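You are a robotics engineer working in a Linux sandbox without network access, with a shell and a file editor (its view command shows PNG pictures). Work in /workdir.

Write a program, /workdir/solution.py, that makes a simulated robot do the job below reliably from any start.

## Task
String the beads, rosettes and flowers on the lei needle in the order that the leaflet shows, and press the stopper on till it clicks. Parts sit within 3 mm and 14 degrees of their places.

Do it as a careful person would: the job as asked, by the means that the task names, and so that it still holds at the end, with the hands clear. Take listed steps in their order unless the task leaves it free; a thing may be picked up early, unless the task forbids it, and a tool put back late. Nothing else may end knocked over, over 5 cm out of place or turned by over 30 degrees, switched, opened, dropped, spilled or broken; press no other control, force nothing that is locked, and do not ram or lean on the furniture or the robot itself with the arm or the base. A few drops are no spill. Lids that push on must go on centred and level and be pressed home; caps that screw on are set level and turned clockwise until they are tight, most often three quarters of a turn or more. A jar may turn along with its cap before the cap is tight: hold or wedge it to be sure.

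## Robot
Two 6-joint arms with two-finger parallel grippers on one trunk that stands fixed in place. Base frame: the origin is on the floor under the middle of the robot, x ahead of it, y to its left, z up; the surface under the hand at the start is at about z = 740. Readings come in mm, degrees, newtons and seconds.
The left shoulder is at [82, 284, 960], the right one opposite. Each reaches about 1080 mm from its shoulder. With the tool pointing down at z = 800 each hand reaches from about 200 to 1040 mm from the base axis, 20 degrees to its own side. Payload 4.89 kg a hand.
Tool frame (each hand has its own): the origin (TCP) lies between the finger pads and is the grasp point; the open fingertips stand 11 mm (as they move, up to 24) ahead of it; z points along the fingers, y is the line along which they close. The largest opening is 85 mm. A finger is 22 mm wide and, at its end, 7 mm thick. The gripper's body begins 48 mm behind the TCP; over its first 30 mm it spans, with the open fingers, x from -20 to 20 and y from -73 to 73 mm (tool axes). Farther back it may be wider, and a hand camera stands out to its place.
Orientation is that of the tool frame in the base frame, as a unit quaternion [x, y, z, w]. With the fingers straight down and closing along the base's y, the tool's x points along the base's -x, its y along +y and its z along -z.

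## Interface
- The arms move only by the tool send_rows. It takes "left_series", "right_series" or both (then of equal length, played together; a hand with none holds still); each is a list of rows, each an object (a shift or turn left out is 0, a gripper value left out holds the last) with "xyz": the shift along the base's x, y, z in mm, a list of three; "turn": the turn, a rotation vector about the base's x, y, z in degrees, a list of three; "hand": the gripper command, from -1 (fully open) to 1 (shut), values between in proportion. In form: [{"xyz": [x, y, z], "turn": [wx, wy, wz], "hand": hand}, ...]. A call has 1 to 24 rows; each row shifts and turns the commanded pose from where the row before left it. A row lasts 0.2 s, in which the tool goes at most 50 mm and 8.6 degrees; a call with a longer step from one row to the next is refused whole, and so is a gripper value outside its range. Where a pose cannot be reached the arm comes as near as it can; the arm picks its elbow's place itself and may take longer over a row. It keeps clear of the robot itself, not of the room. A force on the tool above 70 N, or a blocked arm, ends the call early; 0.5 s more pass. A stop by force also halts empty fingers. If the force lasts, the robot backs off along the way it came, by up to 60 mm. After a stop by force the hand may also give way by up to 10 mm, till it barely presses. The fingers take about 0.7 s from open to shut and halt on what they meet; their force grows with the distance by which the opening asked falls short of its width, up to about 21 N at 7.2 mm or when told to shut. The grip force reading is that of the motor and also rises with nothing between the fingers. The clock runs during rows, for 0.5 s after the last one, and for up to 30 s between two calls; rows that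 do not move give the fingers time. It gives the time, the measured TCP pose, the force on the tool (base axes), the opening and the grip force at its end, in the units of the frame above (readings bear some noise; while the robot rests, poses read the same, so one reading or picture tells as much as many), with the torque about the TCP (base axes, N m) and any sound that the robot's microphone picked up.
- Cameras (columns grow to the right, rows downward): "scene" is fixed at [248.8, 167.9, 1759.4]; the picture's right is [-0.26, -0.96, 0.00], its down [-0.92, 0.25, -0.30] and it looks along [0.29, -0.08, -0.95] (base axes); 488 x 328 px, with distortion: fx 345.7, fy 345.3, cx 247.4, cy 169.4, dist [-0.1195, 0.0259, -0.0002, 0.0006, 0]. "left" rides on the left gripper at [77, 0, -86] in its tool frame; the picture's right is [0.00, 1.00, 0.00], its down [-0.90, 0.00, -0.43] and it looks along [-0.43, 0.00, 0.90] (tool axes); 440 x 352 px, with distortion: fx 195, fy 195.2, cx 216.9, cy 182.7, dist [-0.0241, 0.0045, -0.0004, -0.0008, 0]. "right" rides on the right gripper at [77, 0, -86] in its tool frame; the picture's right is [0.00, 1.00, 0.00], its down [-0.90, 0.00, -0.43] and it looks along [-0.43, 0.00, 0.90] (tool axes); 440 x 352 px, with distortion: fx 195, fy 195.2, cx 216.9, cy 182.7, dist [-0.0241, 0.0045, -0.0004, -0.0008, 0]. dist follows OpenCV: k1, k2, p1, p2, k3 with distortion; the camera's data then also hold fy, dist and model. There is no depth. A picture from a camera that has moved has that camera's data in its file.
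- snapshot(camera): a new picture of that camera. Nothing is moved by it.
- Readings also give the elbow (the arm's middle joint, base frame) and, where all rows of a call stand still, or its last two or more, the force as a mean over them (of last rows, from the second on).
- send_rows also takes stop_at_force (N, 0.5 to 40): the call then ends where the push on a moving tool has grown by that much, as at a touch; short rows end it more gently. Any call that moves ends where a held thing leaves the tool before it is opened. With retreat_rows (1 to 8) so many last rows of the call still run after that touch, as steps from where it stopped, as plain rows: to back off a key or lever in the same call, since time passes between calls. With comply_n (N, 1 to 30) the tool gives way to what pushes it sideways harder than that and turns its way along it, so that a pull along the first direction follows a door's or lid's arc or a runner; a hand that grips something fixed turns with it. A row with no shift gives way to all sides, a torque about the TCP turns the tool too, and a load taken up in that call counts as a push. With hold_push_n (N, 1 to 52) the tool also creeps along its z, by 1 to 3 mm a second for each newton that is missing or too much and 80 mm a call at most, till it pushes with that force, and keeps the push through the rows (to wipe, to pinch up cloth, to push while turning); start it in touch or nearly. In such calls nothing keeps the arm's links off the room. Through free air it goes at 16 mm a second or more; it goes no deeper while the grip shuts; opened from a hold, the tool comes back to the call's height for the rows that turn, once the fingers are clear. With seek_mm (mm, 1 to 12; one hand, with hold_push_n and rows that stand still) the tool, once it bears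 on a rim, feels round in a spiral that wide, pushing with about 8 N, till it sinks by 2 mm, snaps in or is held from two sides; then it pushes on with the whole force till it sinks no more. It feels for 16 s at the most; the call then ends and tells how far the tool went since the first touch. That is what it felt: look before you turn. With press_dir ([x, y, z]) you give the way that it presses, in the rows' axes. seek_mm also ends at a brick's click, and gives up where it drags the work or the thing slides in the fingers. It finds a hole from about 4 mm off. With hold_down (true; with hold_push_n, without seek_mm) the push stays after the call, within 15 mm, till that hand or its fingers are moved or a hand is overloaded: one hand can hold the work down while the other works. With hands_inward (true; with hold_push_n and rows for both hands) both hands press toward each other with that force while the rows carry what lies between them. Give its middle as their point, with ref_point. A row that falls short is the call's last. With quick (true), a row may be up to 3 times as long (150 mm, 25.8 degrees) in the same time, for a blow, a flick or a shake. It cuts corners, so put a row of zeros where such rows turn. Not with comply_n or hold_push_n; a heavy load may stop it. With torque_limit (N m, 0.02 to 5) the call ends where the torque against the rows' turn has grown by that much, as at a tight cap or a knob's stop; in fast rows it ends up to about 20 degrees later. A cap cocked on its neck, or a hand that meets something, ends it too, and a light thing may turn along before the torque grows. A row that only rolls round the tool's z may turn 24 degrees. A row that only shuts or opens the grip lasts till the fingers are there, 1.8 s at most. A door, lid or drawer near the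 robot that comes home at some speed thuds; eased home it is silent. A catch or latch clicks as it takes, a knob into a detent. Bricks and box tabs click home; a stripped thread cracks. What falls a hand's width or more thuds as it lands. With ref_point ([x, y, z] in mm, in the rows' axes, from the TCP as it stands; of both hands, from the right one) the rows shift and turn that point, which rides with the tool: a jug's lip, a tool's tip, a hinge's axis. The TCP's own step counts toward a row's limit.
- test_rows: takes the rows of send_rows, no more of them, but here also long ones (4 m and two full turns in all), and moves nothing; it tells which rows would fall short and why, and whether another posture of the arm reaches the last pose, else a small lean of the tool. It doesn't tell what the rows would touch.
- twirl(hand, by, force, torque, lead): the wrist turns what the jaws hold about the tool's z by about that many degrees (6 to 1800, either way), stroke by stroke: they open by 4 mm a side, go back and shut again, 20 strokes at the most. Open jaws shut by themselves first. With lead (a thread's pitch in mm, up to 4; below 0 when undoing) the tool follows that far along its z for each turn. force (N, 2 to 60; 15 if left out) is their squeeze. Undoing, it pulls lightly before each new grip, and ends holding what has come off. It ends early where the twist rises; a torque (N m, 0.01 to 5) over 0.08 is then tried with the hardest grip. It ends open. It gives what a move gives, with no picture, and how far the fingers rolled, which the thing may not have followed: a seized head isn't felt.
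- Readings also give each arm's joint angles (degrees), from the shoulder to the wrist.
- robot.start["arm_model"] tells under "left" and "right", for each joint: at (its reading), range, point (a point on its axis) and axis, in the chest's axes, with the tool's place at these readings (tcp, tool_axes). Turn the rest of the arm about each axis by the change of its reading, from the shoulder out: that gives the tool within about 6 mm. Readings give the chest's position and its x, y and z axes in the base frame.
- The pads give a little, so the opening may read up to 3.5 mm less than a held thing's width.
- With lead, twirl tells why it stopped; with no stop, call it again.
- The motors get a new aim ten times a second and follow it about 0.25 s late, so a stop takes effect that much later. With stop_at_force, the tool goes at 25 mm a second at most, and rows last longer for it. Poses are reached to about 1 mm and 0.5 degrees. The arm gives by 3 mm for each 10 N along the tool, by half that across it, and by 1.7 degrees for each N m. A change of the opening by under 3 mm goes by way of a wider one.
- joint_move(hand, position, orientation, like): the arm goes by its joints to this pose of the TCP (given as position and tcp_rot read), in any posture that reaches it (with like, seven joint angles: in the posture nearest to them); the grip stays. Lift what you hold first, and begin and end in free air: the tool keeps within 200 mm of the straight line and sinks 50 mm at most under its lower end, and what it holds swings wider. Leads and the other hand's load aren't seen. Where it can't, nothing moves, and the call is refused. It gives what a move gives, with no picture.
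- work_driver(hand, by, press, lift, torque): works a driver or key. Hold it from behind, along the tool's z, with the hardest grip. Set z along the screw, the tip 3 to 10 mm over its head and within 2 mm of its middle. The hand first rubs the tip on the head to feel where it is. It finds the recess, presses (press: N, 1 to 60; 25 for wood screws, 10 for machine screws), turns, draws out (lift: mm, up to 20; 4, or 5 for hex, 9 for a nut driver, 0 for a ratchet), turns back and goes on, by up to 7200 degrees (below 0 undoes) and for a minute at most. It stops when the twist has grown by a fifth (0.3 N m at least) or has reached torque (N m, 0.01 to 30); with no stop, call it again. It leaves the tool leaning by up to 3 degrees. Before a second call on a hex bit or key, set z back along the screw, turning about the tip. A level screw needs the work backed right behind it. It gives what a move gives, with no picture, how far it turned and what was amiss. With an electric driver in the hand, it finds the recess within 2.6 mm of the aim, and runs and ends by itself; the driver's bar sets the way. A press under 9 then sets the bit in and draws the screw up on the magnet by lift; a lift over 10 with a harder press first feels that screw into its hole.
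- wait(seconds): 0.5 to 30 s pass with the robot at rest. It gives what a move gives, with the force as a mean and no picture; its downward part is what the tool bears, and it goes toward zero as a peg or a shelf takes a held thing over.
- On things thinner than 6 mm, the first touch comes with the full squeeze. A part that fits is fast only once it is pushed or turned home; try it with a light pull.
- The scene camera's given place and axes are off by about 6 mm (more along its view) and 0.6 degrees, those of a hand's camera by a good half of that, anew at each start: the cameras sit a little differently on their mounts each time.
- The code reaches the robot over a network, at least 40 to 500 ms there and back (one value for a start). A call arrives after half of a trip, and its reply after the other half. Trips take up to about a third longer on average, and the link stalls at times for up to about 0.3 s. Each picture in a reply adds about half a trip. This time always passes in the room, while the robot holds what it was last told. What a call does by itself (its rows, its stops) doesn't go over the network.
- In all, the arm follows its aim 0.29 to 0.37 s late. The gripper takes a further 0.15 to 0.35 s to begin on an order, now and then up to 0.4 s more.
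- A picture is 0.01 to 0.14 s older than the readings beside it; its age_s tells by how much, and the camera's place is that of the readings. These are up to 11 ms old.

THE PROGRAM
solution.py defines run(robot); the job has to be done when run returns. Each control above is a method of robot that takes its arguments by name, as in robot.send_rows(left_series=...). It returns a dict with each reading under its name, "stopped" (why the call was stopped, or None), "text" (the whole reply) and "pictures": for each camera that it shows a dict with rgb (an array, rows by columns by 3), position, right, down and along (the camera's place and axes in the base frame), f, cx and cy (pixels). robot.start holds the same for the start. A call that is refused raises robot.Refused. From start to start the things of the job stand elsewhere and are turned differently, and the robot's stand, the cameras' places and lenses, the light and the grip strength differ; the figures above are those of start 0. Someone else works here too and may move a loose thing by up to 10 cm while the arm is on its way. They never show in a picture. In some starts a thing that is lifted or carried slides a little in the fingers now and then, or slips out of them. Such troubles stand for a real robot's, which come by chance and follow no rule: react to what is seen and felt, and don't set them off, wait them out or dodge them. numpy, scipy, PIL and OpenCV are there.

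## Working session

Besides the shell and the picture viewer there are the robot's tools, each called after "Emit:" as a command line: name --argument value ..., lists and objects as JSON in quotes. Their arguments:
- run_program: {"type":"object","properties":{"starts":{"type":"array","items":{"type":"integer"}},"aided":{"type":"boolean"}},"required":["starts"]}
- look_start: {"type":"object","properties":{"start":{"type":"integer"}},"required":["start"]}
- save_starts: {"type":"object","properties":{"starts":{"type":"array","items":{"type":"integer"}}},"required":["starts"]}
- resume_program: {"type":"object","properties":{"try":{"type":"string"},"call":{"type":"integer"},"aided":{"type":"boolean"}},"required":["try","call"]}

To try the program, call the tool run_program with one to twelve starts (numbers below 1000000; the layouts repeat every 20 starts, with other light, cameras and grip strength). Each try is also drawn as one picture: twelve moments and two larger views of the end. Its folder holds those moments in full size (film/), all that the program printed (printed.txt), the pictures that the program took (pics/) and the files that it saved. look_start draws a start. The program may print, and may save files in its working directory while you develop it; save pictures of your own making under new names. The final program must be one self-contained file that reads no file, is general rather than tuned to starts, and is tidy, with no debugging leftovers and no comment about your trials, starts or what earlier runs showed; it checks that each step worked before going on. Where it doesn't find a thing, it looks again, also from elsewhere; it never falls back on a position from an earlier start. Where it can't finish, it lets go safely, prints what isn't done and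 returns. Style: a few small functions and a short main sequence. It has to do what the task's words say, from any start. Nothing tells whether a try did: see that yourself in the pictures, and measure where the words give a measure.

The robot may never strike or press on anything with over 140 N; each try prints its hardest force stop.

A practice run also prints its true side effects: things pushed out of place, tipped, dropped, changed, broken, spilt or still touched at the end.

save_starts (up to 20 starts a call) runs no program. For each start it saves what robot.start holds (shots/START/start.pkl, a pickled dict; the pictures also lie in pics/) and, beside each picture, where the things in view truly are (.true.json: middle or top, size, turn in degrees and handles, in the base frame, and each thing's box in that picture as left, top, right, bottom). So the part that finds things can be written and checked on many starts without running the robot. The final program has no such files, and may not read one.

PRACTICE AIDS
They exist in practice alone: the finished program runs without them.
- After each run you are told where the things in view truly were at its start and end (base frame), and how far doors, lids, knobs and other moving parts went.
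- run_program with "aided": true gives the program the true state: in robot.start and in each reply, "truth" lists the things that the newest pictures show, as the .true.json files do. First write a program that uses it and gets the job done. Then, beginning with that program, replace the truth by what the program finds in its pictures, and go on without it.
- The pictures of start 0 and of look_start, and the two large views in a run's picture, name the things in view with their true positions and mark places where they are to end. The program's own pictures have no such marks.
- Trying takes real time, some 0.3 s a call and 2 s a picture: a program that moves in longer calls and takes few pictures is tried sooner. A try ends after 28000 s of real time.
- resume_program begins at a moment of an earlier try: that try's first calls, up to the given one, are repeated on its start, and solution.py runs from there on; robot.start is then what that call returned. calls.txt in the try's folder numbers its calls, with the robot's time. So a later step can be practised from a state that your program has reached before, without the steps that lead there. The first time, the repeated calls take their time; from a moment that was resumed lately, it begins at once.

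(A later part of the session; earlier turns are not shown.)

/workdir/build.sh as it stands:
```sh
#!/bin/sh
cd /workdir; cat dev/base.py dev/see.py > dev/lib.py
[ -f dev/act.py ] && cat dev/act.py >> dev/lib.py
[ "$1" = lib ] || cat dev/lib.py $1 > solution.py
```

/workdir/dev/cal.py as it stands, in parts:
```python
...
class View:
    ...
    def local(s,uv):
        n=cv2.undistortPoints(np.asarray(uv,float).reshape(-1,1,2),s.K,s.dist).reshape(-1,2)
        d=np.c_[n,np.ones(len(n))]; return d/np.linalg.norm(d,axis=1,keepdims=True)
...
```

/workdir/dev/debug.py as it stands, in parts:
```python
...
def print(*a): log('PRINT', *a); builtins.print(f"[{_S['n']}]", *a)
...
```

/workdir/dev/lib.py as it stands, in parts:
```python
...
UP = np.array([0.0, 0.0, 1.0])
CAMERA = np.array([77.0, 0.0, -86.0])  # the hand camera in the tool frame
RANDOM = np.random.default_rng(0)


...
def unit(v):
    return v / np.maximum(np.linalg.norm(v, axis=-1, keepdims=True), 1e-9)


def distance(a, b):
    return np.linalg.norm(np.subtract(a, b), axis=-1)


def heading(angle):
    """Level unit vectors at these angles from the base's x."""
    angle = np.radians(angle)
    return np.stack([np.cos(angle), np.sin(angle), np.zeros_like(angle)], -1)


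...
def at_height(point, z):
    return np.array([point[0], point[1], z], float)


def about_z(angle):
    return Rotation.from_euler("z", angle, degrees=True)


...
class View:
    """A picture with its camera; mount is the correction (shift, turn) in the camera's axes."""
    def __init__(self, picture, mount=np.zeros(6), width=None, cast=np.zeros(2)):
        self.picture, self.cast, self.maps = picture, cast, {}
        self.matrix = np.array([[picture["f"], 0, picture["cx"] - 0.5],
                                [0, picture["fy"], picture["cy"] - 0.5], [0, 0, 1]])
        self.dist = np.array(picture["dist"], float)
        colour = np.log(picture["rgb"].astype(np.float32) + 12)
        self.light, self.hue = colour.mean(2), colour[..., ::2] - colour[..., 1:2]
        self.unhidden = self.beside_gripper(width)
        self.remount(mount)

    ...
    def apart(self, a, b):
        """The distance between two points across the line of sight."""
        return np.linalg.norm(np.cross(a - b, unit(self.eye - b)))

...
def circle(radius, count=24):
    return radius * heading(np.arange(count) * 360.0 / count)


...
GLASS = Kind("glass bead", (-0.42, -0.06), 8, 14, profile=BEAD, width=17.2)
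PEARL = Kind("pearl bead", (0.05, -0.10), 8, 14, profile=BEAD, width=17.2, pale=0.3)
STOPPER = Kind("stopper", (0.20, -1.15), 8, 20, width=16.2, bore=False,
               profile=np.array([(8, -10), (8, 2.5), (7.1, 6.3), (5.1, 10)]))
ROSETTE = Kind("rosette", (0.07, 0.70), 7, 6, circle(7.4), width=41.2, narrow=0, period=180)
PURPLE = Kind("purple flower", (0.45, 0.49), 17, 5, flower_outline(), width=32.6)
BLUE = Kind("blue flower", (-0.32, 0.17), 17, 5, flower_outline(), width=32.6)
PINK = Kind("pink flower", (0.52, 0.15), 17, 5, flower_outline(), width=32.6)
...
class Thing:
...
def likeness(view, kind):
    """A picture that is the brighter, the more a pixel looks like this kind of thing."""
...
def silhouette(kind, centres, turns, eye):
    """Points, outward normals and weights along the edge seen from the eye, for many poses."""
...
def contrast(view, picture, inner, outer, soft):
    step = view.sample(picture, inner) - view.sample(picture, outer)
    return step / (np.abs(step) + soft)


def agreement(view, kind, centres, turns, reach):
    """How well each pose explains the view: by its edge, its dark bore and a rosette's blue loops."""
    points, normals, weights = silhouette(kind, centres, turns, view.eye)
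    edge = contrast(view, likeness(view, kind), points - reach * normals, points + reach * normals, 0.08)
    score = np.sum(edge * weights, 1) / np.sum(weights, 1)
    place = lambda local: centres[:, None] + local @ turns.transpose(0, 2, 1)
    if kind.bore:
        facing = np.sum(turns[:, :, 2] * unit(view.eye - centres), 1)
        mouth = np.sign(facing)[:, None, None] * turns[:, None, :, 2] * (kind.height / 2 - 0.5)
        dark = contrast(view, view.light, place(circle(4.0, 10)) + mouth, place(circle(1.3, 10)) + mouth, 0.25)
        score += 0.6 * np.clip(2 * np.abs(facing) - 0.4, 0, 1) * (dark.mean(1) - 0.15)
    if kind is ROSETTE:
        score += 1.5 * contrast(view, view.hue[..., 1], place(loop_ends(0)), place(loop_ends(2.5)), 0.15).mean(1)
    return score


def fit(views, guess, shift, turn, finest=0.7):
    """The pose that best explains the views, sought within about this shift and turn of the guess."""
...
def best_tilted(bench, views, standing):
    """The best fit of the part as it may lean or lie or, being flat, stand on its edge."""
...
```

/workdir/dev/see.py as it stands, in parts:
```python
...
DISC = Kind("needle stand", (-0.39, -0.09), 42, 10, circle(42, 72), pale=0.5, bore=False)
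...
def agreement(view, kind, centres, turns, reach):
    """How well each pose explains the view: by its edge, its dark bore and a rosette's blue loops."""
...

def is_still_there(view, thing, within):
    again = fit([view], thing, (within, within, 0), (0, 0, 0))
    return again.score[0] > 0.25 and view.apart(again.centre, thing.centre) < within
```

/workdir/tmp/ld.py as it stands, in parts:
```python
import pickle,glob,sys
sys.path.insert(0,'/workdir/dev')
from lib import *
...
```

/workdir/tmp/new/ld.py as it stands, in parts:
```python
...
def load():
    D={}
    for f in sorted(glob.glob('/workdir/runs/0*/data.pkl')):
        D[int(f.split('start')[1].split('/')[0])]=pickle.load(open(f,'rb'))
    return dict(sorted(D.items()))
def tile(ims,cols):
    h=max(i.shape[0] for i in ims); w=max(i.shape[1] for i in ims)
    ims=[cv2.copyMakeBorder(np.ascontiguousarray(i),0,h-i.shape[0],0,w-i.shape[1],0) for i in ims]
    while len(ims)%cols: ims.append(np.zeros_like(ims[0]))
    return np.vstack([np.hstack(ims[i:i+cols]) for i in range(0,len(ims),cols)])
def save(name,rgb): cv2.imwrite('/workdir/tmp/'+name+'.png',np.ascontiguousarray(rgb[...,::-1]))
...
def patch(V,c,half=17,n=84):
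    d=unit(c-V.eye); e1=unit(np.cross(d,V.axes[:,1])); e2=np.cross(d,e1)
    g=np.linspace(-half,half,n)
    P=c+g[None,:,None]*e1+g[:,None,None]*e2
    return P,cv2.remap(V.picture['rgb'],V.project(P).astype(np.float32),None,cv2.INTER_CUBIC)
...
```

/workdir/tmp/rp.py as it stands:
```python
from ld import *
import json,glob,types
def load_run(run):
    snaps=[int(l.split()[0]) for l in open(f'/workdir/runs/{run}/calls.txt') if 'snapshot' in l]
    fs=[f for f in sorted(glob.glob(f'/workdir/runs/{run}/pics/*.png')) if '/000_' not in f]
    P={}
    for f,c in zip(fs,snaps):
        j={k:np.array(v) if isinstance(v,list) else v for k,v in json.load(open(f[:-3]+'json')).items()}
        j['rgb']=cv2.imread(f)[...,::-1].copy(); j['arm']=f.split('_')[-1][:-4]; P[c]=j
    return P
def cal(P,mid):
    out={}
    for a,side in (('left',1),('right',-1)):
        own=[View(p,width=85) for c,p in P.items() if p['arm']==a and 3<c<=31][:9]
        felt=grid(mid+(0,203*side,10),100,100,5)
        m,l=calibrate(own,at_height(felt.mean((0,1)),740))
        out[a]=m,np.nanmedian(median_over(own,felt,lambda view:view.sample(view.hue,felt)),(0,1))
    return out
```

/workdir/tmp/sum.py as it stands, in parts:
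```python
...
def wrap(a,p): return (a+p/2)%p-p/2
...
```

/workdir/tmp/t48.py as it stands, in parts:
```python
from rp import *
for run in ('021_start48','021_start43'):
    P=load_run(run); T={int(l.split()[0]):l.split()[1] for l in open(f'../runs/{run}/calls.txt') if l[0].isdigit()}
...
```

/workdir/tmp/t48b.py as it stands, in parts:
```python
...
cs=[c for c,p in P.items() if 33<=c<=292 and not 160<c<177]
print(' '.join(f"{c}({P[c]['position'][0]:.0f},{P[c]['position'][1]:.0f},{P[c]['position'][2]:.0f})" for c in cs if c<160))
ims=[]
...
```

```bash
cd /workdir/tmp && cat > bead1.py <<'E'
from ld import *
K={k.name:k for k in (GLASS,PEARL,STOPPER)}
n=700; i=np.arange(n)+.5; z=i/n; ph=i*2.39996
AX=np.vstack([[0,0,1],np.c_[np.sqrt(1-z*z)*np.cos(ph),np.sqrt(1-z*z)*np.sin(ph),z]])
TU=Rotation.from_rotvec(unit(np.cross(UP,AX))*np.arccos(AX[:,2])[:,None]).as_matrix()
out=[]
for run,c0,name,pics,mount,cast,g,t in pickle.load(open('bead.pkl','rb')):
    kind=K[name]
    if kind is STOPPER: continue
    V=[View(p,mount,85,cast) for p in pics]
    st=fit(V,Thing(kind,g),(6,6,9),(0,0,0)); c=st.centre
    if t['tilt'] is None or t['tilt']%180>5:
        c=np.mean([fit(V,st,(3,3,3),150).centre for _ in range(3)],0)
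    C=np.tile(c,(len(AX),1)); terms={}
    for v in V:
        pts,nr,w=silhouette(kind,C,TU,v.eye); L=likeness(v,kind)
        for reach,soft in ((.7,.08),(.7,.3),(.45,.15)):
            e=contrast(v,L,pts-reach*nr,pts+reach*nr,soft); terms.setdefault(f'e{reach},{soft}',[]).append((e*w).sum(1)/w.sum(1))
        place=lambda local: C[:,None]+local@TU.transpose(0,2,1)
        facing=np.sum(TU[:,:,2]*unit(v.eye-C),1); mouth=np.sign(facing)[:,None,None]*TU[:,None,:,2]*(kind.height/2-.5)
        terms.setdefault('vis',[]).append(np.clip(2*np.abs(facing)-.4,0,1))
        ims={'raw':v.light}
        for k in (3,5,7): ims[f'o{k}']=cv2.morphologyEx(v.light,cv2.MORPH_OPEN,cv2.getStructuringElement(cv2.MORPH_ELLIPSE,(k,k)))
        for nm,im in ims.items():
            d=contrast(v,im,place(circle(4.,10))+mouth,place(circle(1.3,10))+mouth,.25)
            terms.setdefault('b'+nm,[]).append(d.mean(1)); terms.setdefault('q'+nm,[]).append(np.sort(d,1)[:,:6].mean(1))
    out.append((run,c0,name,t['tilt'],{k:np.float32(v) for k,v in terms.items()}))
pickle.dump((AX,out),open('bead1.pkl','wb'))
E
time python bead1.py; cat > bead2.py <<'E'
import pickle,numpy as np,itertools
AX,out=pickle.load(open('bead1.pkl','rb')); TI=np.degrees(np.arccos(AX[:,2]))
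res=[]
for e,b,w,off in itertools.product(('e0.7,0.08','e0.7,0.3','e0.45,0.15'),[p+k for p in 'bq' for k in('raw','o3','o5','o7')],(0.15,0.3,0.6),(0,0.15,0.3)):
    bad=0;bad3=0;err=[];marg=[];fs=0
    for run,c0,name,tl,T in out:
        if tl is None: continue
        tl=min(tl%180,180-tl%180); S=T[e]+w*T['vis']*(T[b]-off); s=S.mean(0); k=s.argmax(); s3=S[:3].mean(0)
        if tl>5:
            bad+=abs(TI[k]-tl)>18; bad3+=TI[s3.argmax()]<25; err.append(min(abs(TI[k]-tl),18))
            far=np.abs(AX@AX[k])<np.cos(np.radians(30)); marg.append((s[k]-s[far].max())/s.std())
        else: fs+=TI[s3.argmax()]>14
    res.append((bad+bad3+fs,-np.percentile(marg,20).round(2),bad,bad3,fs,np.mean(err).round(1),e,b,w,off))
res.sort()
for r in res[:14]+[r for r in res if r[6:]==('e0.7,0.08','braw',.6,.15)]: print(*r)
E
python bead2.py
```

```text
4 -1.22 0 4 0 4.3 e0.45,0.15 qo7 0.3 0.3
4 -1.16 0 4 0 4.5 e0.7,0.08 qo7 0.3 0.3
4 -1.12 0 4 0 4.3 e0.7,0.3 qo7 0.3 0.3
4 -1.08 0 4 0 4.4 e0.7,0.08 qo7 0.6 0.3
4 -1.07 0 4 0 4.4 e0.45,0.15 qo7 0.6 0.3
4 -1.04 0 4 0 4.6 e0.7,0.3 qo7 0.6 0.3
4 -1.01 0 4 0 4.1 e0.7,0.3 qo7 0.15 0.3
4 -0.97 0 4 0 4.2 e0.7,0.08 qo7 0.15 0.3
4 -0.91 0 4 0 4.2 e0.45,0.15 qo7 0.15 0.3
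5 -1.56 0 5 0 4.4 e0.7,0.3 bo7 0.15 0.15
5 -1.43 0 5 0 4.3 e0.45,0.15 bo7 0.15 0.15
5 -1.39 0 5 0 4.6 e0.45,0.15 bo5 0.15 0.15
5 -1.37 0 5 0 4.5 e0.45,0.15 qo5 0.15 0.15
5 -1.35 0 5 0 4.2 e0.7,0.3 qo7 0.15 0.15
17 -0.48 4 13 0 6.1 e0.7,0.08 braw 0.6 0.15
real	2m8.667s
user	2m7.504s
sys	0m0.984s
```

```bash
cd /workdir/tmp && cat > bead3.py <<'E'
import pickle,numpy as np,itertools
AX,out=pickle.load(open('bead1.pkl','rb')); TI=np.degrees(np.arccos(AX[:,2]))
print(sorted(min(tl%180,180-tl%180) for _,_,_,tl,_ in out if tl and tl%180>5))
for e,b,w,off in [('e0.7,0.08','braw',.6,.15),('e0.7,0.08','bo7',.3,.15),('e0.7,0.08','bo7',.3,.3),('e0.7,0.08','bo7',.6,.3),('e0.7,0.08','bo7',.3,.4),('e0.7,0.08','bo7',.15,.15),('e0.7,0.08','qo7',.3,.3),('e0.7,0.08','bo5',.3,.3)]:
    up={'g':[],'p':[]};ly=[];un=[];err=[];marg=[]
    for run,c0,name,tl,T in out:
        S=T[e]+w*T['vis']*(T[b]-off); s=S.mean(0); s3=S[:3].mean(0)
        if tl is None: un.append(round(TI[s.argmax()])); continue
        tl=min(tl%180,180-tl%180)
        if tl>30:
            k=s.argmax(); ly.append((round(float(s3.max()-s3[0]),2),round(TI[s3.argmax()]),round(float(s3[0]),2),round(float(np.median(S[:,k])),2))); err.append(abs(TI[k]-tl))
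            far=np.abs(AX@AX[k])<np.cos(np.radians(30)); marg.append((s[k]-s[far].max())/s.std())
        elif tl<5: up[name[0]].append((s3.max()-s3[0],TI[s3.argmax()],s3[0]))
    print(e,b,w,off,'err',np.round(np.sort(err)[-3:]),'marg',np.round(np.sort(marg)[:3],2),'unk',un,'\n  lying',sorted(ly)[:5],'max stand score',max(l[2] for l in ly),'min med',min(l[3] for l in ly))
    print('  up: maxgain,maxtilt,minscore',*[(k,np.array(u)[:,0].max().round(3),np.array(u)[:,1].max().round(),np.array(u)[:,2].min().round(2)) for k,u in up.items()])
E
python bead3.py | sed 's/np.float64//g'
```

```text
[10, 11, 11, 18, 25, 43, 43, 48, 55, 57, 57, 57, 57, 57, 57, 57, 57, 57, 57, 57, 57, 57, 64, 64, 80, 88, 88, 90, 90, 90, 90, 90, 90, 90, 90, 90, 90, 90, 90]
e0.7,0.08 braw 0.6 0.15 err [68. 68. 79.] marg [0.08 0.36 0.38] unk [22, 13, 12, 15] 
  lying [(0.09, 12, 0.58, 0.63), (0.1, 11, 0.6, 0.63), (0.1, 63, 0.63, 0.77), (0.12, 77, 0.63, 0.68), (0.13, 15, 0.54, 0.62)] max stand score 0.66 min med 0.41
  up: maxgain,maxtilt,minscore ('g', (0.013), (7.0), (0.59)) ('p', (0.017), (8.0), (0.96))
e0.7,0.08 bo7 0.3 0.15 err [ 9.  9. 13.] marg [0.3  0.35 0.5 ] unk [82, 85, 16, 89] 
  lying [(0.03, 20, 0.63, 0.64), (0.03, 22, 0.63, 0.6), (0.03, 87, 0.62, 0.64), (0.03, 88, 0.57, 0.58), (0.04, 17, 0.55, 0.53)] max stand score 0.72 min med 0.41
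  up: maxgain,maxtilt,minscore ('g', (0.01), (7.0), (0.45)) ('p', (0.012), (8.0), (0.79))
e0.7,0.08 bo7 0.3 0.3 err [ 9.  9. 13.] marg [0.55 0.64 0.74] unk [82, 85, 87, 89] 
  lying [(0.04, 22, 0.59, 0.58), (0.05, 81, 0.58, 0.62), (0.06, 81, 0.56, 0.61), (0.06, 85, 0.5, 0.51), (0.06, 87, 0.57, 0.63)] max stand score 0.68 min med 0.4
  up: maxgain,maxtilt,minscore ('g', (0.007), (7.0), (0.41)) ('p', (0.011), (8.0), (0.74))
e0.7,0.08 bo7 0.6 0.3 err [ 9.  9. 13.] marg [0.4  0.48 0.49] unk [82, 85, 21, 89] 
  lying [(0.07, 22, 0.57, 0.59), (0.08, 81, 0.56, 0.63), (0.09, 85, 0.48, 0.52), (0.09, 87, 0.57, 0.65), (0.1, 88, 0.51, 0.57)] max stand score 0.57 min med 0.4
  up: maxgain,maxtilt,minscore ('g', (0.012), (7.0), (0.48)) ('p', (0.022), (8.0), (0.85))
e0.7,0.08 bo7 0.3 0.4 err [ 9.  9. 13.] marg [0.39 0.45 0.67] unk [82, 89, 87, 89] 
  lying [(0.04, 88, 0.56, 0.57), (0.06, 81, 0.55, 0.61), (0.07, 81, 0.53, 0.6), (0.08, 87, 0.54, 0.61), (0.08, 88, 0.49, 0.56)] max stand score 0.65 min med 0.39
  up: maxgain,maxtilt,minscore ('g', (0.006), (6.0), (0.39)) ('p', (0.011), (8.0), (0.71))
e0.7,0.08 bo7 0.15 0.15 err [ 9.  9. 13.] marg [0.51 0.78 0.79] unk [84, 89, 85, 86] 
  lying [(0.02, 22, 0.62, 0.6), (0.02, 77, 0.6, 0.61), (0.02, 81, 0.62, 0.63), (0.03, 85, 0.53, 0.52), (0.03, 87, 0.6, 0.62)] max stand score 0.76 min med 0.4
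  up: maxgain,maxtilt,minscore ('g', (0.007), (6.0), (0.38)) ('p', (0.006), (8.0), (0.7))
e0.7,0.08 qo7 0.3 0.3 err [ 9.  9. 13.] marg [0.39 0.43 0.59] unk [82, 86, 80, 82] 
  lying [(0.04, 89, 0.56, 0.58), (0.06, 81, 0.55, 0.6), (0.07, 81, 0.53, 0.59), (0.09, 77, 0.48, 0.51), (0.09, 84, 0.53, 0.61)] max stand score 0.66 min med 0.38
  up: maxgain,maxtilt,minscore ('g', (0.013), (7.0), (0.4)) ('p', (0.026), (8.0), (0.72))
e0.7,0.08 bo5 0.3 0.3 err [ 9.  9. 13.] marg [0.25 0.28 0.47] unk [84, 88, 16, 89] 
  lying [(0.04, 22, 0.6, 0.58), (0.05, 77, 0.57, 0.61), (0.05, 81, 0.59, 0.63), (0.05, 87, 0.58, 0.63), (0.05, 88, 0.54, 0.57)] max stand score 0.68 min med 0.4
  up: maxgain,maxtilt,minscore ('g', (0.006), (7.0), (0.42)) ('p', (0.008), (7.0), (0.75))
```

```bash
cd /workdir && cp dev/see.py tmp/see_v6.py && cp dev/base.py tmp/base_v6.py && cp dev/act.py tmp/act_v6.py && mkdir -p tmp/old && cat dev/base.py dev/see.py dev/act.py > tmp/old/lib.py && sed 's#/workdir/dev#/workdir/tmp/old#' tmp/ld.py > tmp/old/ld.py && python - <<'E'
p='dev/base.py'; s=open(p).read()
s=s.replace('''        self.light, self.hue = colour.mean(2), colour[..., ::2] - colour[..., 1:2]
''','''        self.light, self.hue = colour.mean(2), colour[..., ::2] - colour[..., 1:2]
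        self.matt = cv2.morphologyEx(self.light, cv2.MORPH_OPEN, GLINT)  # the light without small glints
''')
s=s.replace('''RANDOM = np.random.default_rng(0)
''','''GLINT = cv2.getStructuringElement(cv2.MORPH_ELLIPSE, (7, 7))
RANDOM = np.random.default_rng(0)
''')
open(p,'w').write(s)
p='dev/see.py'; s=open(p).read()
s=s.replace("dark = contrast(view, view.light,","dark = contrast(view, view.matt,").replace("(dark.mean(1) - 0.15)","(dark.mean(1) - 0.35)")
open(p,'w').write(s)
E
./build.sh lib; cd tmp; cat > single_data.py <<'E'
from ld import *
import re,glob
rows=[]
for run in sorted(glob.glob('../runs/017_*')+glob.glob('../runs/019_*')):
    R=pickle.load(open(run+'/pics.pkl','rb')); P=R['pics']; L=open(run+'/log.txt').read().split('\n'); by={p['call']:p for p in P}; arm=None
    for i,l in enumerate(L):
        if m:=re.search(r'\] +pick +(\w+) ',l): arm=m.group(1)
        if m:=re.search(r'\] +fit pics\[(\d+)\] <([a-z ]+) \[(.*?)\] ax\[(.*?)\] yaw(\S+)',l):
            if 'stand' not in l and float(m.group(3).split()[2])<775: rows.append(('pick',m.group(2),{k:v for k,v in P[int(m.group(1))].items() if k!='truth'},R['mount'][arm],R['cast'][arm],np.array(m.group(3).split(),float),np.array(m.group(4).split(),float),float(m.group(5))))
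        if (m:=re.search(r'\[ *(\d+) .*=held_as_seen <([a-z ]+) ',l)):
            p=by[int(m.group(1))]; key={'purple':'flower','blue':'flower','pink':'flower'}.get(m.group(2).split()[0],m.group(2))
            T=[t for t in p['truth'] if key in t['name'] and t['centre'][2]>895 and 'board' not in t['name']]
            if T and (T[0].get('tilt') or 0)%180<8: rows.append(('held',m.group(2),{k:v for k,v in p.items() if k!='truth'},R['mount'][arm],R['cast'][arm],np.array(T[0]['centre']),UP,T[0]['yaw']))
pickle.dump(rows,open('single.pkl','wb')); print(len(rows))
E
python single_data.py; cat > single.py <<'E'
from ld import *
import collections
K={k.name:k for k in (GLASS,PEARL,STOPPER,ROSETTE,PURPLE,BLUE,PINK)}; S=collections.defaultdict(list)
for what,name,p,mount,cast,c,ax,yaw in pickle.load(open('single.pkl','rb')):
    k=K[name]; V=View(p,mount,30,cast); ax=unit(ax)
    if abs(ax[2])<.99 and k.flat: continue
    turn=about_z(yaw) if ax[2]>.99 else Rotation.align_vectors([ax],[UP])[0]
    f=fit([V],Thing(k,c,turn),(3,3,0),(0,0,0)); S[what,name.split()[-1] if k.flat else name].append((f.score[0],V.apart(f.centre,c)))
    if what=='pick' and not k.flat:
        f=fit([V],Thing(k,c+unit(at_height(V.eye-c,0))*28,turn),(3,3,0),(0,0,0)); S['empty',name].append((f.score[0],0))
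for k,v in sorted(S.items()): v=np.array(v); print(k,len(v),np.percentile(v[:,0],[0,5,50,95,100]),'off',np.percentile(v[:,1],[50,95,100]))
E
cp single.py old/; python old/single.py > s1.txt & python single.py > s2.txt; wait; cat s1.txt; echo; cat s2.txt
```

```text
368
('empty', 'glass bead') 47 [-0.03  0.    0.05  0.15  0.25] off [0. 0. 0.]
('empty', 'pearl bead') 26 [0.02 0.02 0.08 0.28 0.29] off [0. 0. 0.]
('empty', 'stopper') 12 [0.01 0.01 0.03 0.13 0.15] off [0. 0. 0.]
('held', 'flower') 47 [0.53 0.56 0.74 0.84 0.85] off [0.71 1.36 1.59]
('held', 'glass bead') 29 [0.79 0.8  0.9  0.94 0.96] off [1.05 1.75 2.06]
('held', 'pearl bead') 24 [0.47 0.48 0.56 0.7  0.79] off [1.57 2.6  8.08]
('held', 'rosette') 52 [1.41 1.43 1.76 2.03 2.07] off [0.83 1.51 1.6 ]
('held', 'stopper') 11 [0.51 0.52 0.55 0.61 0.61] off [1.01 1.8  2.  ]
('pick', 'flower') 52 [0.24 0.54 0.66 0.77 0.84] off [0.06 0.15 0.3 ]
('pick', 'glass bead') 47 [0.09 0.69 0.92 1.02 1.04] off [0.03 0.16 0.25]
('pick', 'pearl bead') 26 [0.78 0.89 1.03 1.19 1.24] off [0.03 0.05 0.12]
('pick', 'rosette') 60 [0.63 1.42 1.71 1.92 2.03] off [0.17 0.97 1.33]
('pick', 'stopper') 12 [0.47 0.47 0.5  0.59 0.64] off [0.03 0.05 0.05]

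('empty', 'glass bead') 47 [-0.17 -0.15 -0.09  0.01  0.1 ] off [0. 0. 0.]
('empty', 'pearl bead') 26 [-0.11 -0.11 -0.08  0.12  0.22] off [0. 0. 0.]
('empty', 'stopper') 12 [0.01 0.01 0.03 0.13 0.15] off [0. 0. 0.]
('held', 'flower') 47 [0.45 0.49 0.62 0.72 0.73] off [0.73 1.29 1.51]
('held', 'glass bead') 29 [0.49 0.57 0.7  0.75 0.77] off [0.88 1.69 2.06]
('held', 'pearl bead') 24 [0.3  0.31 0.39 0.54 0.62] off [1.54 6.57 7.82]
('held', 'rosette') 52 [1.32 1.34 1.63 1.9  1.94] off [0.77 1.54 1.78]
('held', 'stopper') 11 [0.51 0.52 0.55 0.61 0.61] off [1.01 1.8  2.  ]
('pick', 'flower') 52 [0.1  0.47 0.56 0.64 0.72] off [0.08 0.21 0.53]
('pick', 'glass bead') 47 [-0.03  0.51  0.76  0.87  0.9 ] off [0.12 0.41 0.92]
('pick', 'pearl bead') 26 [0.67 0.71 0.81 0.97 1.04] off [0.2  0.36 0.56]
('pick', 'rosette') 60 [0.51 1.26 1.58 1.79 1.89] off [0.23 0.98 1.34]
('pick', 'stopper') 12 [0.47 0.47 0.5  0.59 0.64] off [0.03 0.05 0.05]
```

```bash
cd /workdir && python - <<'E'
p='dev/see.py'; s=open(p).read()
s=s.replace('''        dark = contrast(view, view.matt, place(circle(4.0, 10)) + mouth, place(circle(1.3, 10)) + mouth, 0.25)
        score += 0.6 * np.clip(2 * np.abs(facing) - 0.4, 0, 1) * (dark.mean(1) - 0.35)
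''','''        light, by_chance = (view.matt, 0.35) if kind is GLASS else (view.light, 0.15)  # glints mimic a bore's rim
        dark = contrast(view, light, place(circle(4.0, 10)) + mouth, place(circle(1.3, 10)) + mouth, 0.25)
        score += 0.6 * np.clip(2 * np.abs(facing) - 0.4, 0, 1) * (dark.mean(1) - by_chance)
''')
s=s.replace('''def is_still_there(''','''def fit_part(views, guess, shift, turn):
    """Like fit; as a flat part looks much the same at several turns about its axis, it then tries them all."""
    part = fit(views, guess, shift, turn)
    if not part.kind.flat:
        return part
    turns = part.turn * about_z(np.arange(0, part.kind.period, 1.5)[:, None])
    centres = np.tile(part.centre, (len(turns), 1))
    scores = sum(agreement(view, part.kind, centres, turns.as_matrix(), 1.0) for view in views)
    return fit(views, Thing(part.kind, part.centre, turns[np.argmax(scores)]), np.minimum(shift, 2), np.minimum(turn, 5))


def is_still_there(''')
open(p,'w').write(s)
E
./build.sh lib; cd tmp; awk '$1>=476 && $1<=578 {printf "%s %s %s; ", $1,$2,substr($4,1,2)}' ../runs/021_start43/calls.txt; cat > t43.py <<'E'
from rp import *
P=load_run('021_start43'); C=cal(P,np.array([570,110,740.])); b=types.SimpleNamespace(table=740.)
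ims=[]
for ids,g in (((506,508,510),(422,211,750)),((598,600,602),(323,83,750))):
    V=[View(P[c],C['left'][0],85,C['left'][1]) for c in ids]
    st=fit(V,Thing(STOPPER,np.array(g,float)),(6,6,9),(0,0,0)); p=best_tilted(b,V,st); print(ids[0],st.centre,st.score,p.centre,p.axis,p.score)
    ims+=[cv2.resize(patch(v,p.centre,22,84)[1],(240,240),interpolation=cv2.INTER_CUBIC) for v in V]
for c in (523,528,534,539,543,548,554,562,570,596,616,627): ims.append(cv2.resize(P[c]['rgb'][180:260,177:257],(240,240),interpolation=cv2.INTER_CUBIC))
for ids in ((491,493),(519,521),(612,614)):
    V=[View(P[c],C['left'][0],16,C['left'][1]) for c in ids]; f=fit(V,Thing(DISC,np.array([560,112,751.])),(6,6,0),(0,0,0)); print(ids,f.centre,f.score)
for c in (523,528,534,539,543,548,554,562,570,596,616,627):
    f=fit([View(P[c],C['left'][0],16,C['left'][1])],Thing(DISC,np.array([560,112,751.])),(6,6,0),(0,0,0)); print(c,f.centre,f.score,P[c]['position'],P[c]['along'])
save('o',tile(ims,6))
E
python t43.py
```

```text
476 752.1 se; 477 755.3 se; 478 755.5 sn; 479 758.5 se; 480 758.7 sn; 481 760.7 se; 482 760.8 sn; 483 763.9 se; 484 765.3 se; 485 765.4 sn; 486 767.5 se; 487 769.0 se; 488 770.6 se; 489 772.1 se; 490 775.9 se; 491 776.0 sn; 492 777.9 se; 493 778.0 sn; 494 780.0 se; 495 780.2 sn; 496 782.1 se; 497 783.2 se; 498 784.4 se; 499 789.1 se; 500 790.6 se; 501 792.2 se; 502 793.7 se; 503 794.9 se; 504 795.0 sn; 505 798.3 se; 506 798.4 sn; 507 800.6 se; 508 800.8 sn; 509 802.6 se; 510 802.7 sn; 511 804.8 se; 512 806.2 se; 513 806.3 sn; 514 808.4 se; 515 810.1 se; 516 811.6 se; 517 813.2 se; 518 815.7 se; 519 815.9 sn; 520 817.7 se; 521 817.8 sn; 522 819.7 se; 523 819.9 sn; 524 821.8 se; 525 823.0 se; 526 825.7 se; 527 827.3 se; 528 827.4 sn; 529 828.8 se; 530 830.0 se; 531 831.1 se; 532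 834.1 se; 533 835.5 se; 534 835.6 sn; 535 837.2 se; 536 838.3 se; 537 840.3 se; 538 841.9 se; 539 842.0 sn; 540 843.6 se; 541 846.4 se; 542 848.0 se; 543 848.1 sn; 544 849.5 se; 545 850.7 se; 546 852.8 se; 547 854.3 se; 548 854.4 sn; 549 855.9 se; 550 857.0 se; 551 858.1 se; 552 860.7 se; 553 862.3 se; 554 862.4 sn; 555 863.8 se; 556 865.0 se; 557 866.1 se; 558 867.2 se; 559 868.4 se; 560 870.5 se; 561 871.9 se; 562 872.0 sn; 563 873.6 se; 564 874.8 se; 565 875.9 se; 566 877.1 se; 567 878.2 se; 568 881.0 se; 569 882.5 se; 570 882.6 sn; 571 883.9 se; 572 888.2 se; 573 890.1 se; 574 894.2 se; 575 895.4 se; 576 896.9 se; 577 898.4 se; 578 901.2 se; 506 [421.4  206.82 749.66] [0.53 0.55 0.52] [421.5  206.69 749.44] [-0.07 -0.01  1.  ] [0.54 0.56 0.53]
598 [322.73  80.61 749.72] [0.53 0.54 0.5 ] [322.93  80.82 749.5 ] [-0.06 -0.05  1.  ] [0.57 0.58 0.5 ]
(491, 493) [560.19 115.25 751.  ] [0.5  0.46]
(519, 521) [560.55 115.21 751.  ] [0.47 0.5 ]
(612, 614) [560.52 115.37 751.  ] [0.5  0.44]
523 [561.12 114.36 751.  ] [0.45] [ 487.3  123.  1028.5] [ 0.42 -0.04 -0.9 ]
528 [559.84 114.61 751.  ] [0.47] [ 484.2  122.4 1021.7] [ 0.44 -0.04 -0.9 ]
534 [560.2  114.96 751.  ] [0.49] [ 485.6  124.2 1020.2] [ 0.43 -0.04 -0.9 ]
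539 [560.57 114.24 751.  ] [0.46] [ 491.   122.2 1020.8] [ 0.43 -0.03 -0.9 ]
543 [559.63 115.02 751.  ] [0.5] [ 485.1  122.8 1020.1] [ 0.43 -0.03 -0.9 ]
548 [559.9  115.07 751.  ] [0.48] [ 487.6  124.1 1021.7] [ 0.42 -0.04 -0.9 ]
554 [559.83 114.77 751.  ] [0.45] [ 486.9  121.7 1022.1] [ 0.43 -0.03 -0.9 ]
562 [560.46 114.95 751.  ] [0.42] [ 487.9  122.7 1022. ] [ 0.44 -0.04 -0.9 ]
570 [559.41 114.96 751.  ] [0.53] [ 482.4  123.2 1021.7] [ 0.44 -0.04 -0.9 ]
596 [560.37 115.   751.  ] [0.46] [ 483.7  119.9 1025.8] [ 0.43 -0.   -0.9 ]
616 [559.55 115.09 751.  ] [0.47] [ 483.4  124.4 1027.9] [ 0.43 -0.04 -0.9 ]
627 [560.15 115.61 751.  ] [0.49] [ 483.6  121.9 1024.1] [ 0.44 -0.04 -0.9 ]
```

View /workdir/tmp/o.png

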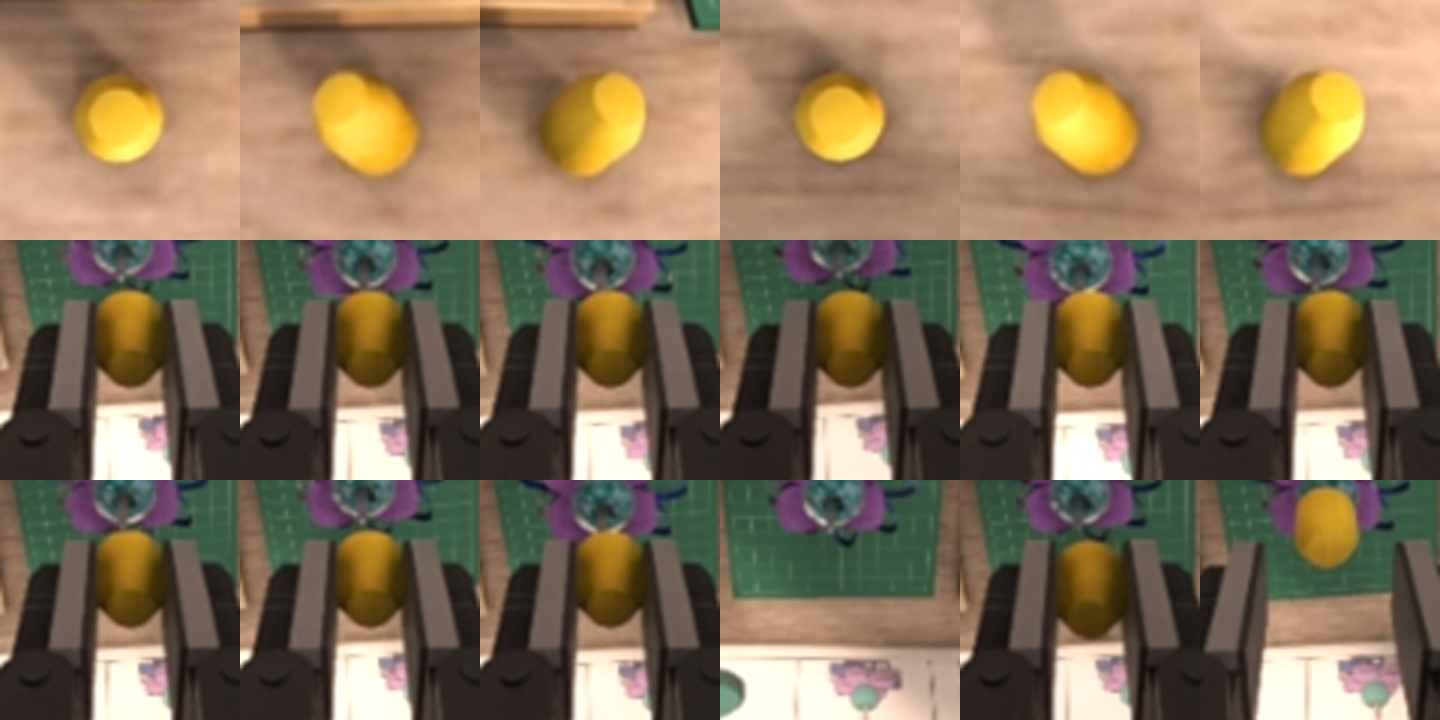

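```bash
cd /workdir && python tmp/sum.py runs/017_* runs/019_* 2>&1 | grep -o -E "[a-z]{2}\[[0-9]+\]" | sort | uniq -c; python - <<'E'
import glob,re
n=0;rep=0
for f in glob.glob('/workdir/runs/01[5-9]*/log.txt'):
    for b in open(f).read().split('approach_needle  ')[1:]:
        b=b.split('=approach_needle')[0].split('PRINT')[0]; k=b.count('<needle stand'); n+=1; rep+=k>2
print('approaches',n,'repeated',rep)
E
cd tmp; cat > mat1.py <<'E'
from rp import *
def trial(tag,V,mid,true):
    out=[]
    for kind,z,t in ((MAT,3,true[0]),(FELT,10,true[1]),(FELT,10,true[2])):
        bad=0;sc=[];ey=[]
        for _ in range(4):
            g=np.r_[t[:2],740+z]+110*heading(np.array(RANDOM.uniform(0,360)))
            f=fit(V,Thing(kind,g,about_z(t[2]+RANDOM.uniform(-25,25))),(110,110,0),(0,0,30),2)
            e=wrap(f.yaw-t[2],180 if kind is MAT else 90); ok=distance(f.centre[:2],t[:2])<5 and abs(e)<2; bad+=not ok; sc.append(f"{f.score.mean():.2f}{'' if ok else '!'}"); ey.append(abs(e))
        out.append(' '.join(sc)+f" y{max(ey):.1f}")
    print(tag,*out,sep=' | ',flush=True)
P=load_run('021_start52'); C=pickle.load(open('c52.pkl','rb'))
V=[View(p,C[p['arm']][0],85,C[p['arm']][1]) for c,p in P.items() if 194<=c<=208][:10]
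trial('52 moved',V,None,np.array([(663,-148,40),(512,-12,47),(760,-351,21.)]))
for s,x,y in ((41,620,10),(43,570,110),(47,770,60),(48,670,110),(52,670,-40),(54,620,-40),(55,720,-40),(56,720,60),(59,770,10)):
    P=load_run(f'021_start{s}'); C=cal(P,np.array([x,y,740.]))
    V=[View(p,C[p['arm']][0],85,C[p['arm']][1]) for c,p in P.items() if 16<c<=31]
    trial(s,V,None,np.array([(x,y,0),(x,y+203,0),(x,y-203,0.)] if s!=41 else [(620,10,0),(624,221,-3),(622,-196,1.)]))
E
time python mat1.py
```

```text
      1 bl[2]
      1 pe[2]
      1 pu[2]
      2 ro[2]
      1 ro[3]
approaches 339 repeated 0
52 moved | 0.45 0.45 0.45 0.45 y0.5 | 0.33 0.33 0.33 0.33 y0.1 | 0.33 0.33 0.33 0.33 y0.3
41 | 0.53 0.53 0.53 0.53 y0.3 | 0.42 0.42 0.42 0.42 y0.1 | 0.43 0.43 0.43 0.43 y0.1
43 | 0.48 0.48 0.48 0.48 y0.4 | 0.38 0.38 0.38 0.38 y0.3 | 0.40 0.40 0.40 0.40 y0.2
47 | 0.45 0.45 0.45 0.45 y0.2 | 0.41 0.41 0.41 0.41 y0.2 | 0.39 0.39 0.39 0.39 y0.3
48 | 0.50 0.50 0.50 0.50 y0.1 | 0.40 0.41 0.41 0.40 y0.1 | 0.39 0.39 0.39 0.39 y0.3
52 | 0.49 0.49 0.49 0.49 y0.4 | 0.40 0.40 0.40 0.40 y0.3 | 0.39 0.39 0.39 0.39 y0.4
54 | 0.52 0.52 0.52 0.52 y0.2 | 0.40 0.40 0.40 0.40 y0.3 | 0.40 0.40 0.40 0.40 y0.1
55 | 0.49 0.49 0.49 0.49 y0.3 | 0.38 0.38 0.38 0.38 y0.2 | 0.40 0.40 0.40 0.40 y0.3
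56 | 0.52 0.52 0.52 0.52 y0.2 | 0.39 0.39 0.39 0.39 y0.1 | 0.40 0.40 0.41 0.40 y0.2
59 | 0.45 0.45 0.45 0.45 y0.0 | 0.37 0.37 0.37 0.37 y0.2 | 0.40 0.40 0.40 0.40 y0.1
real	2m5.205s
user	2m20.135s
sys	0m2.277s
```

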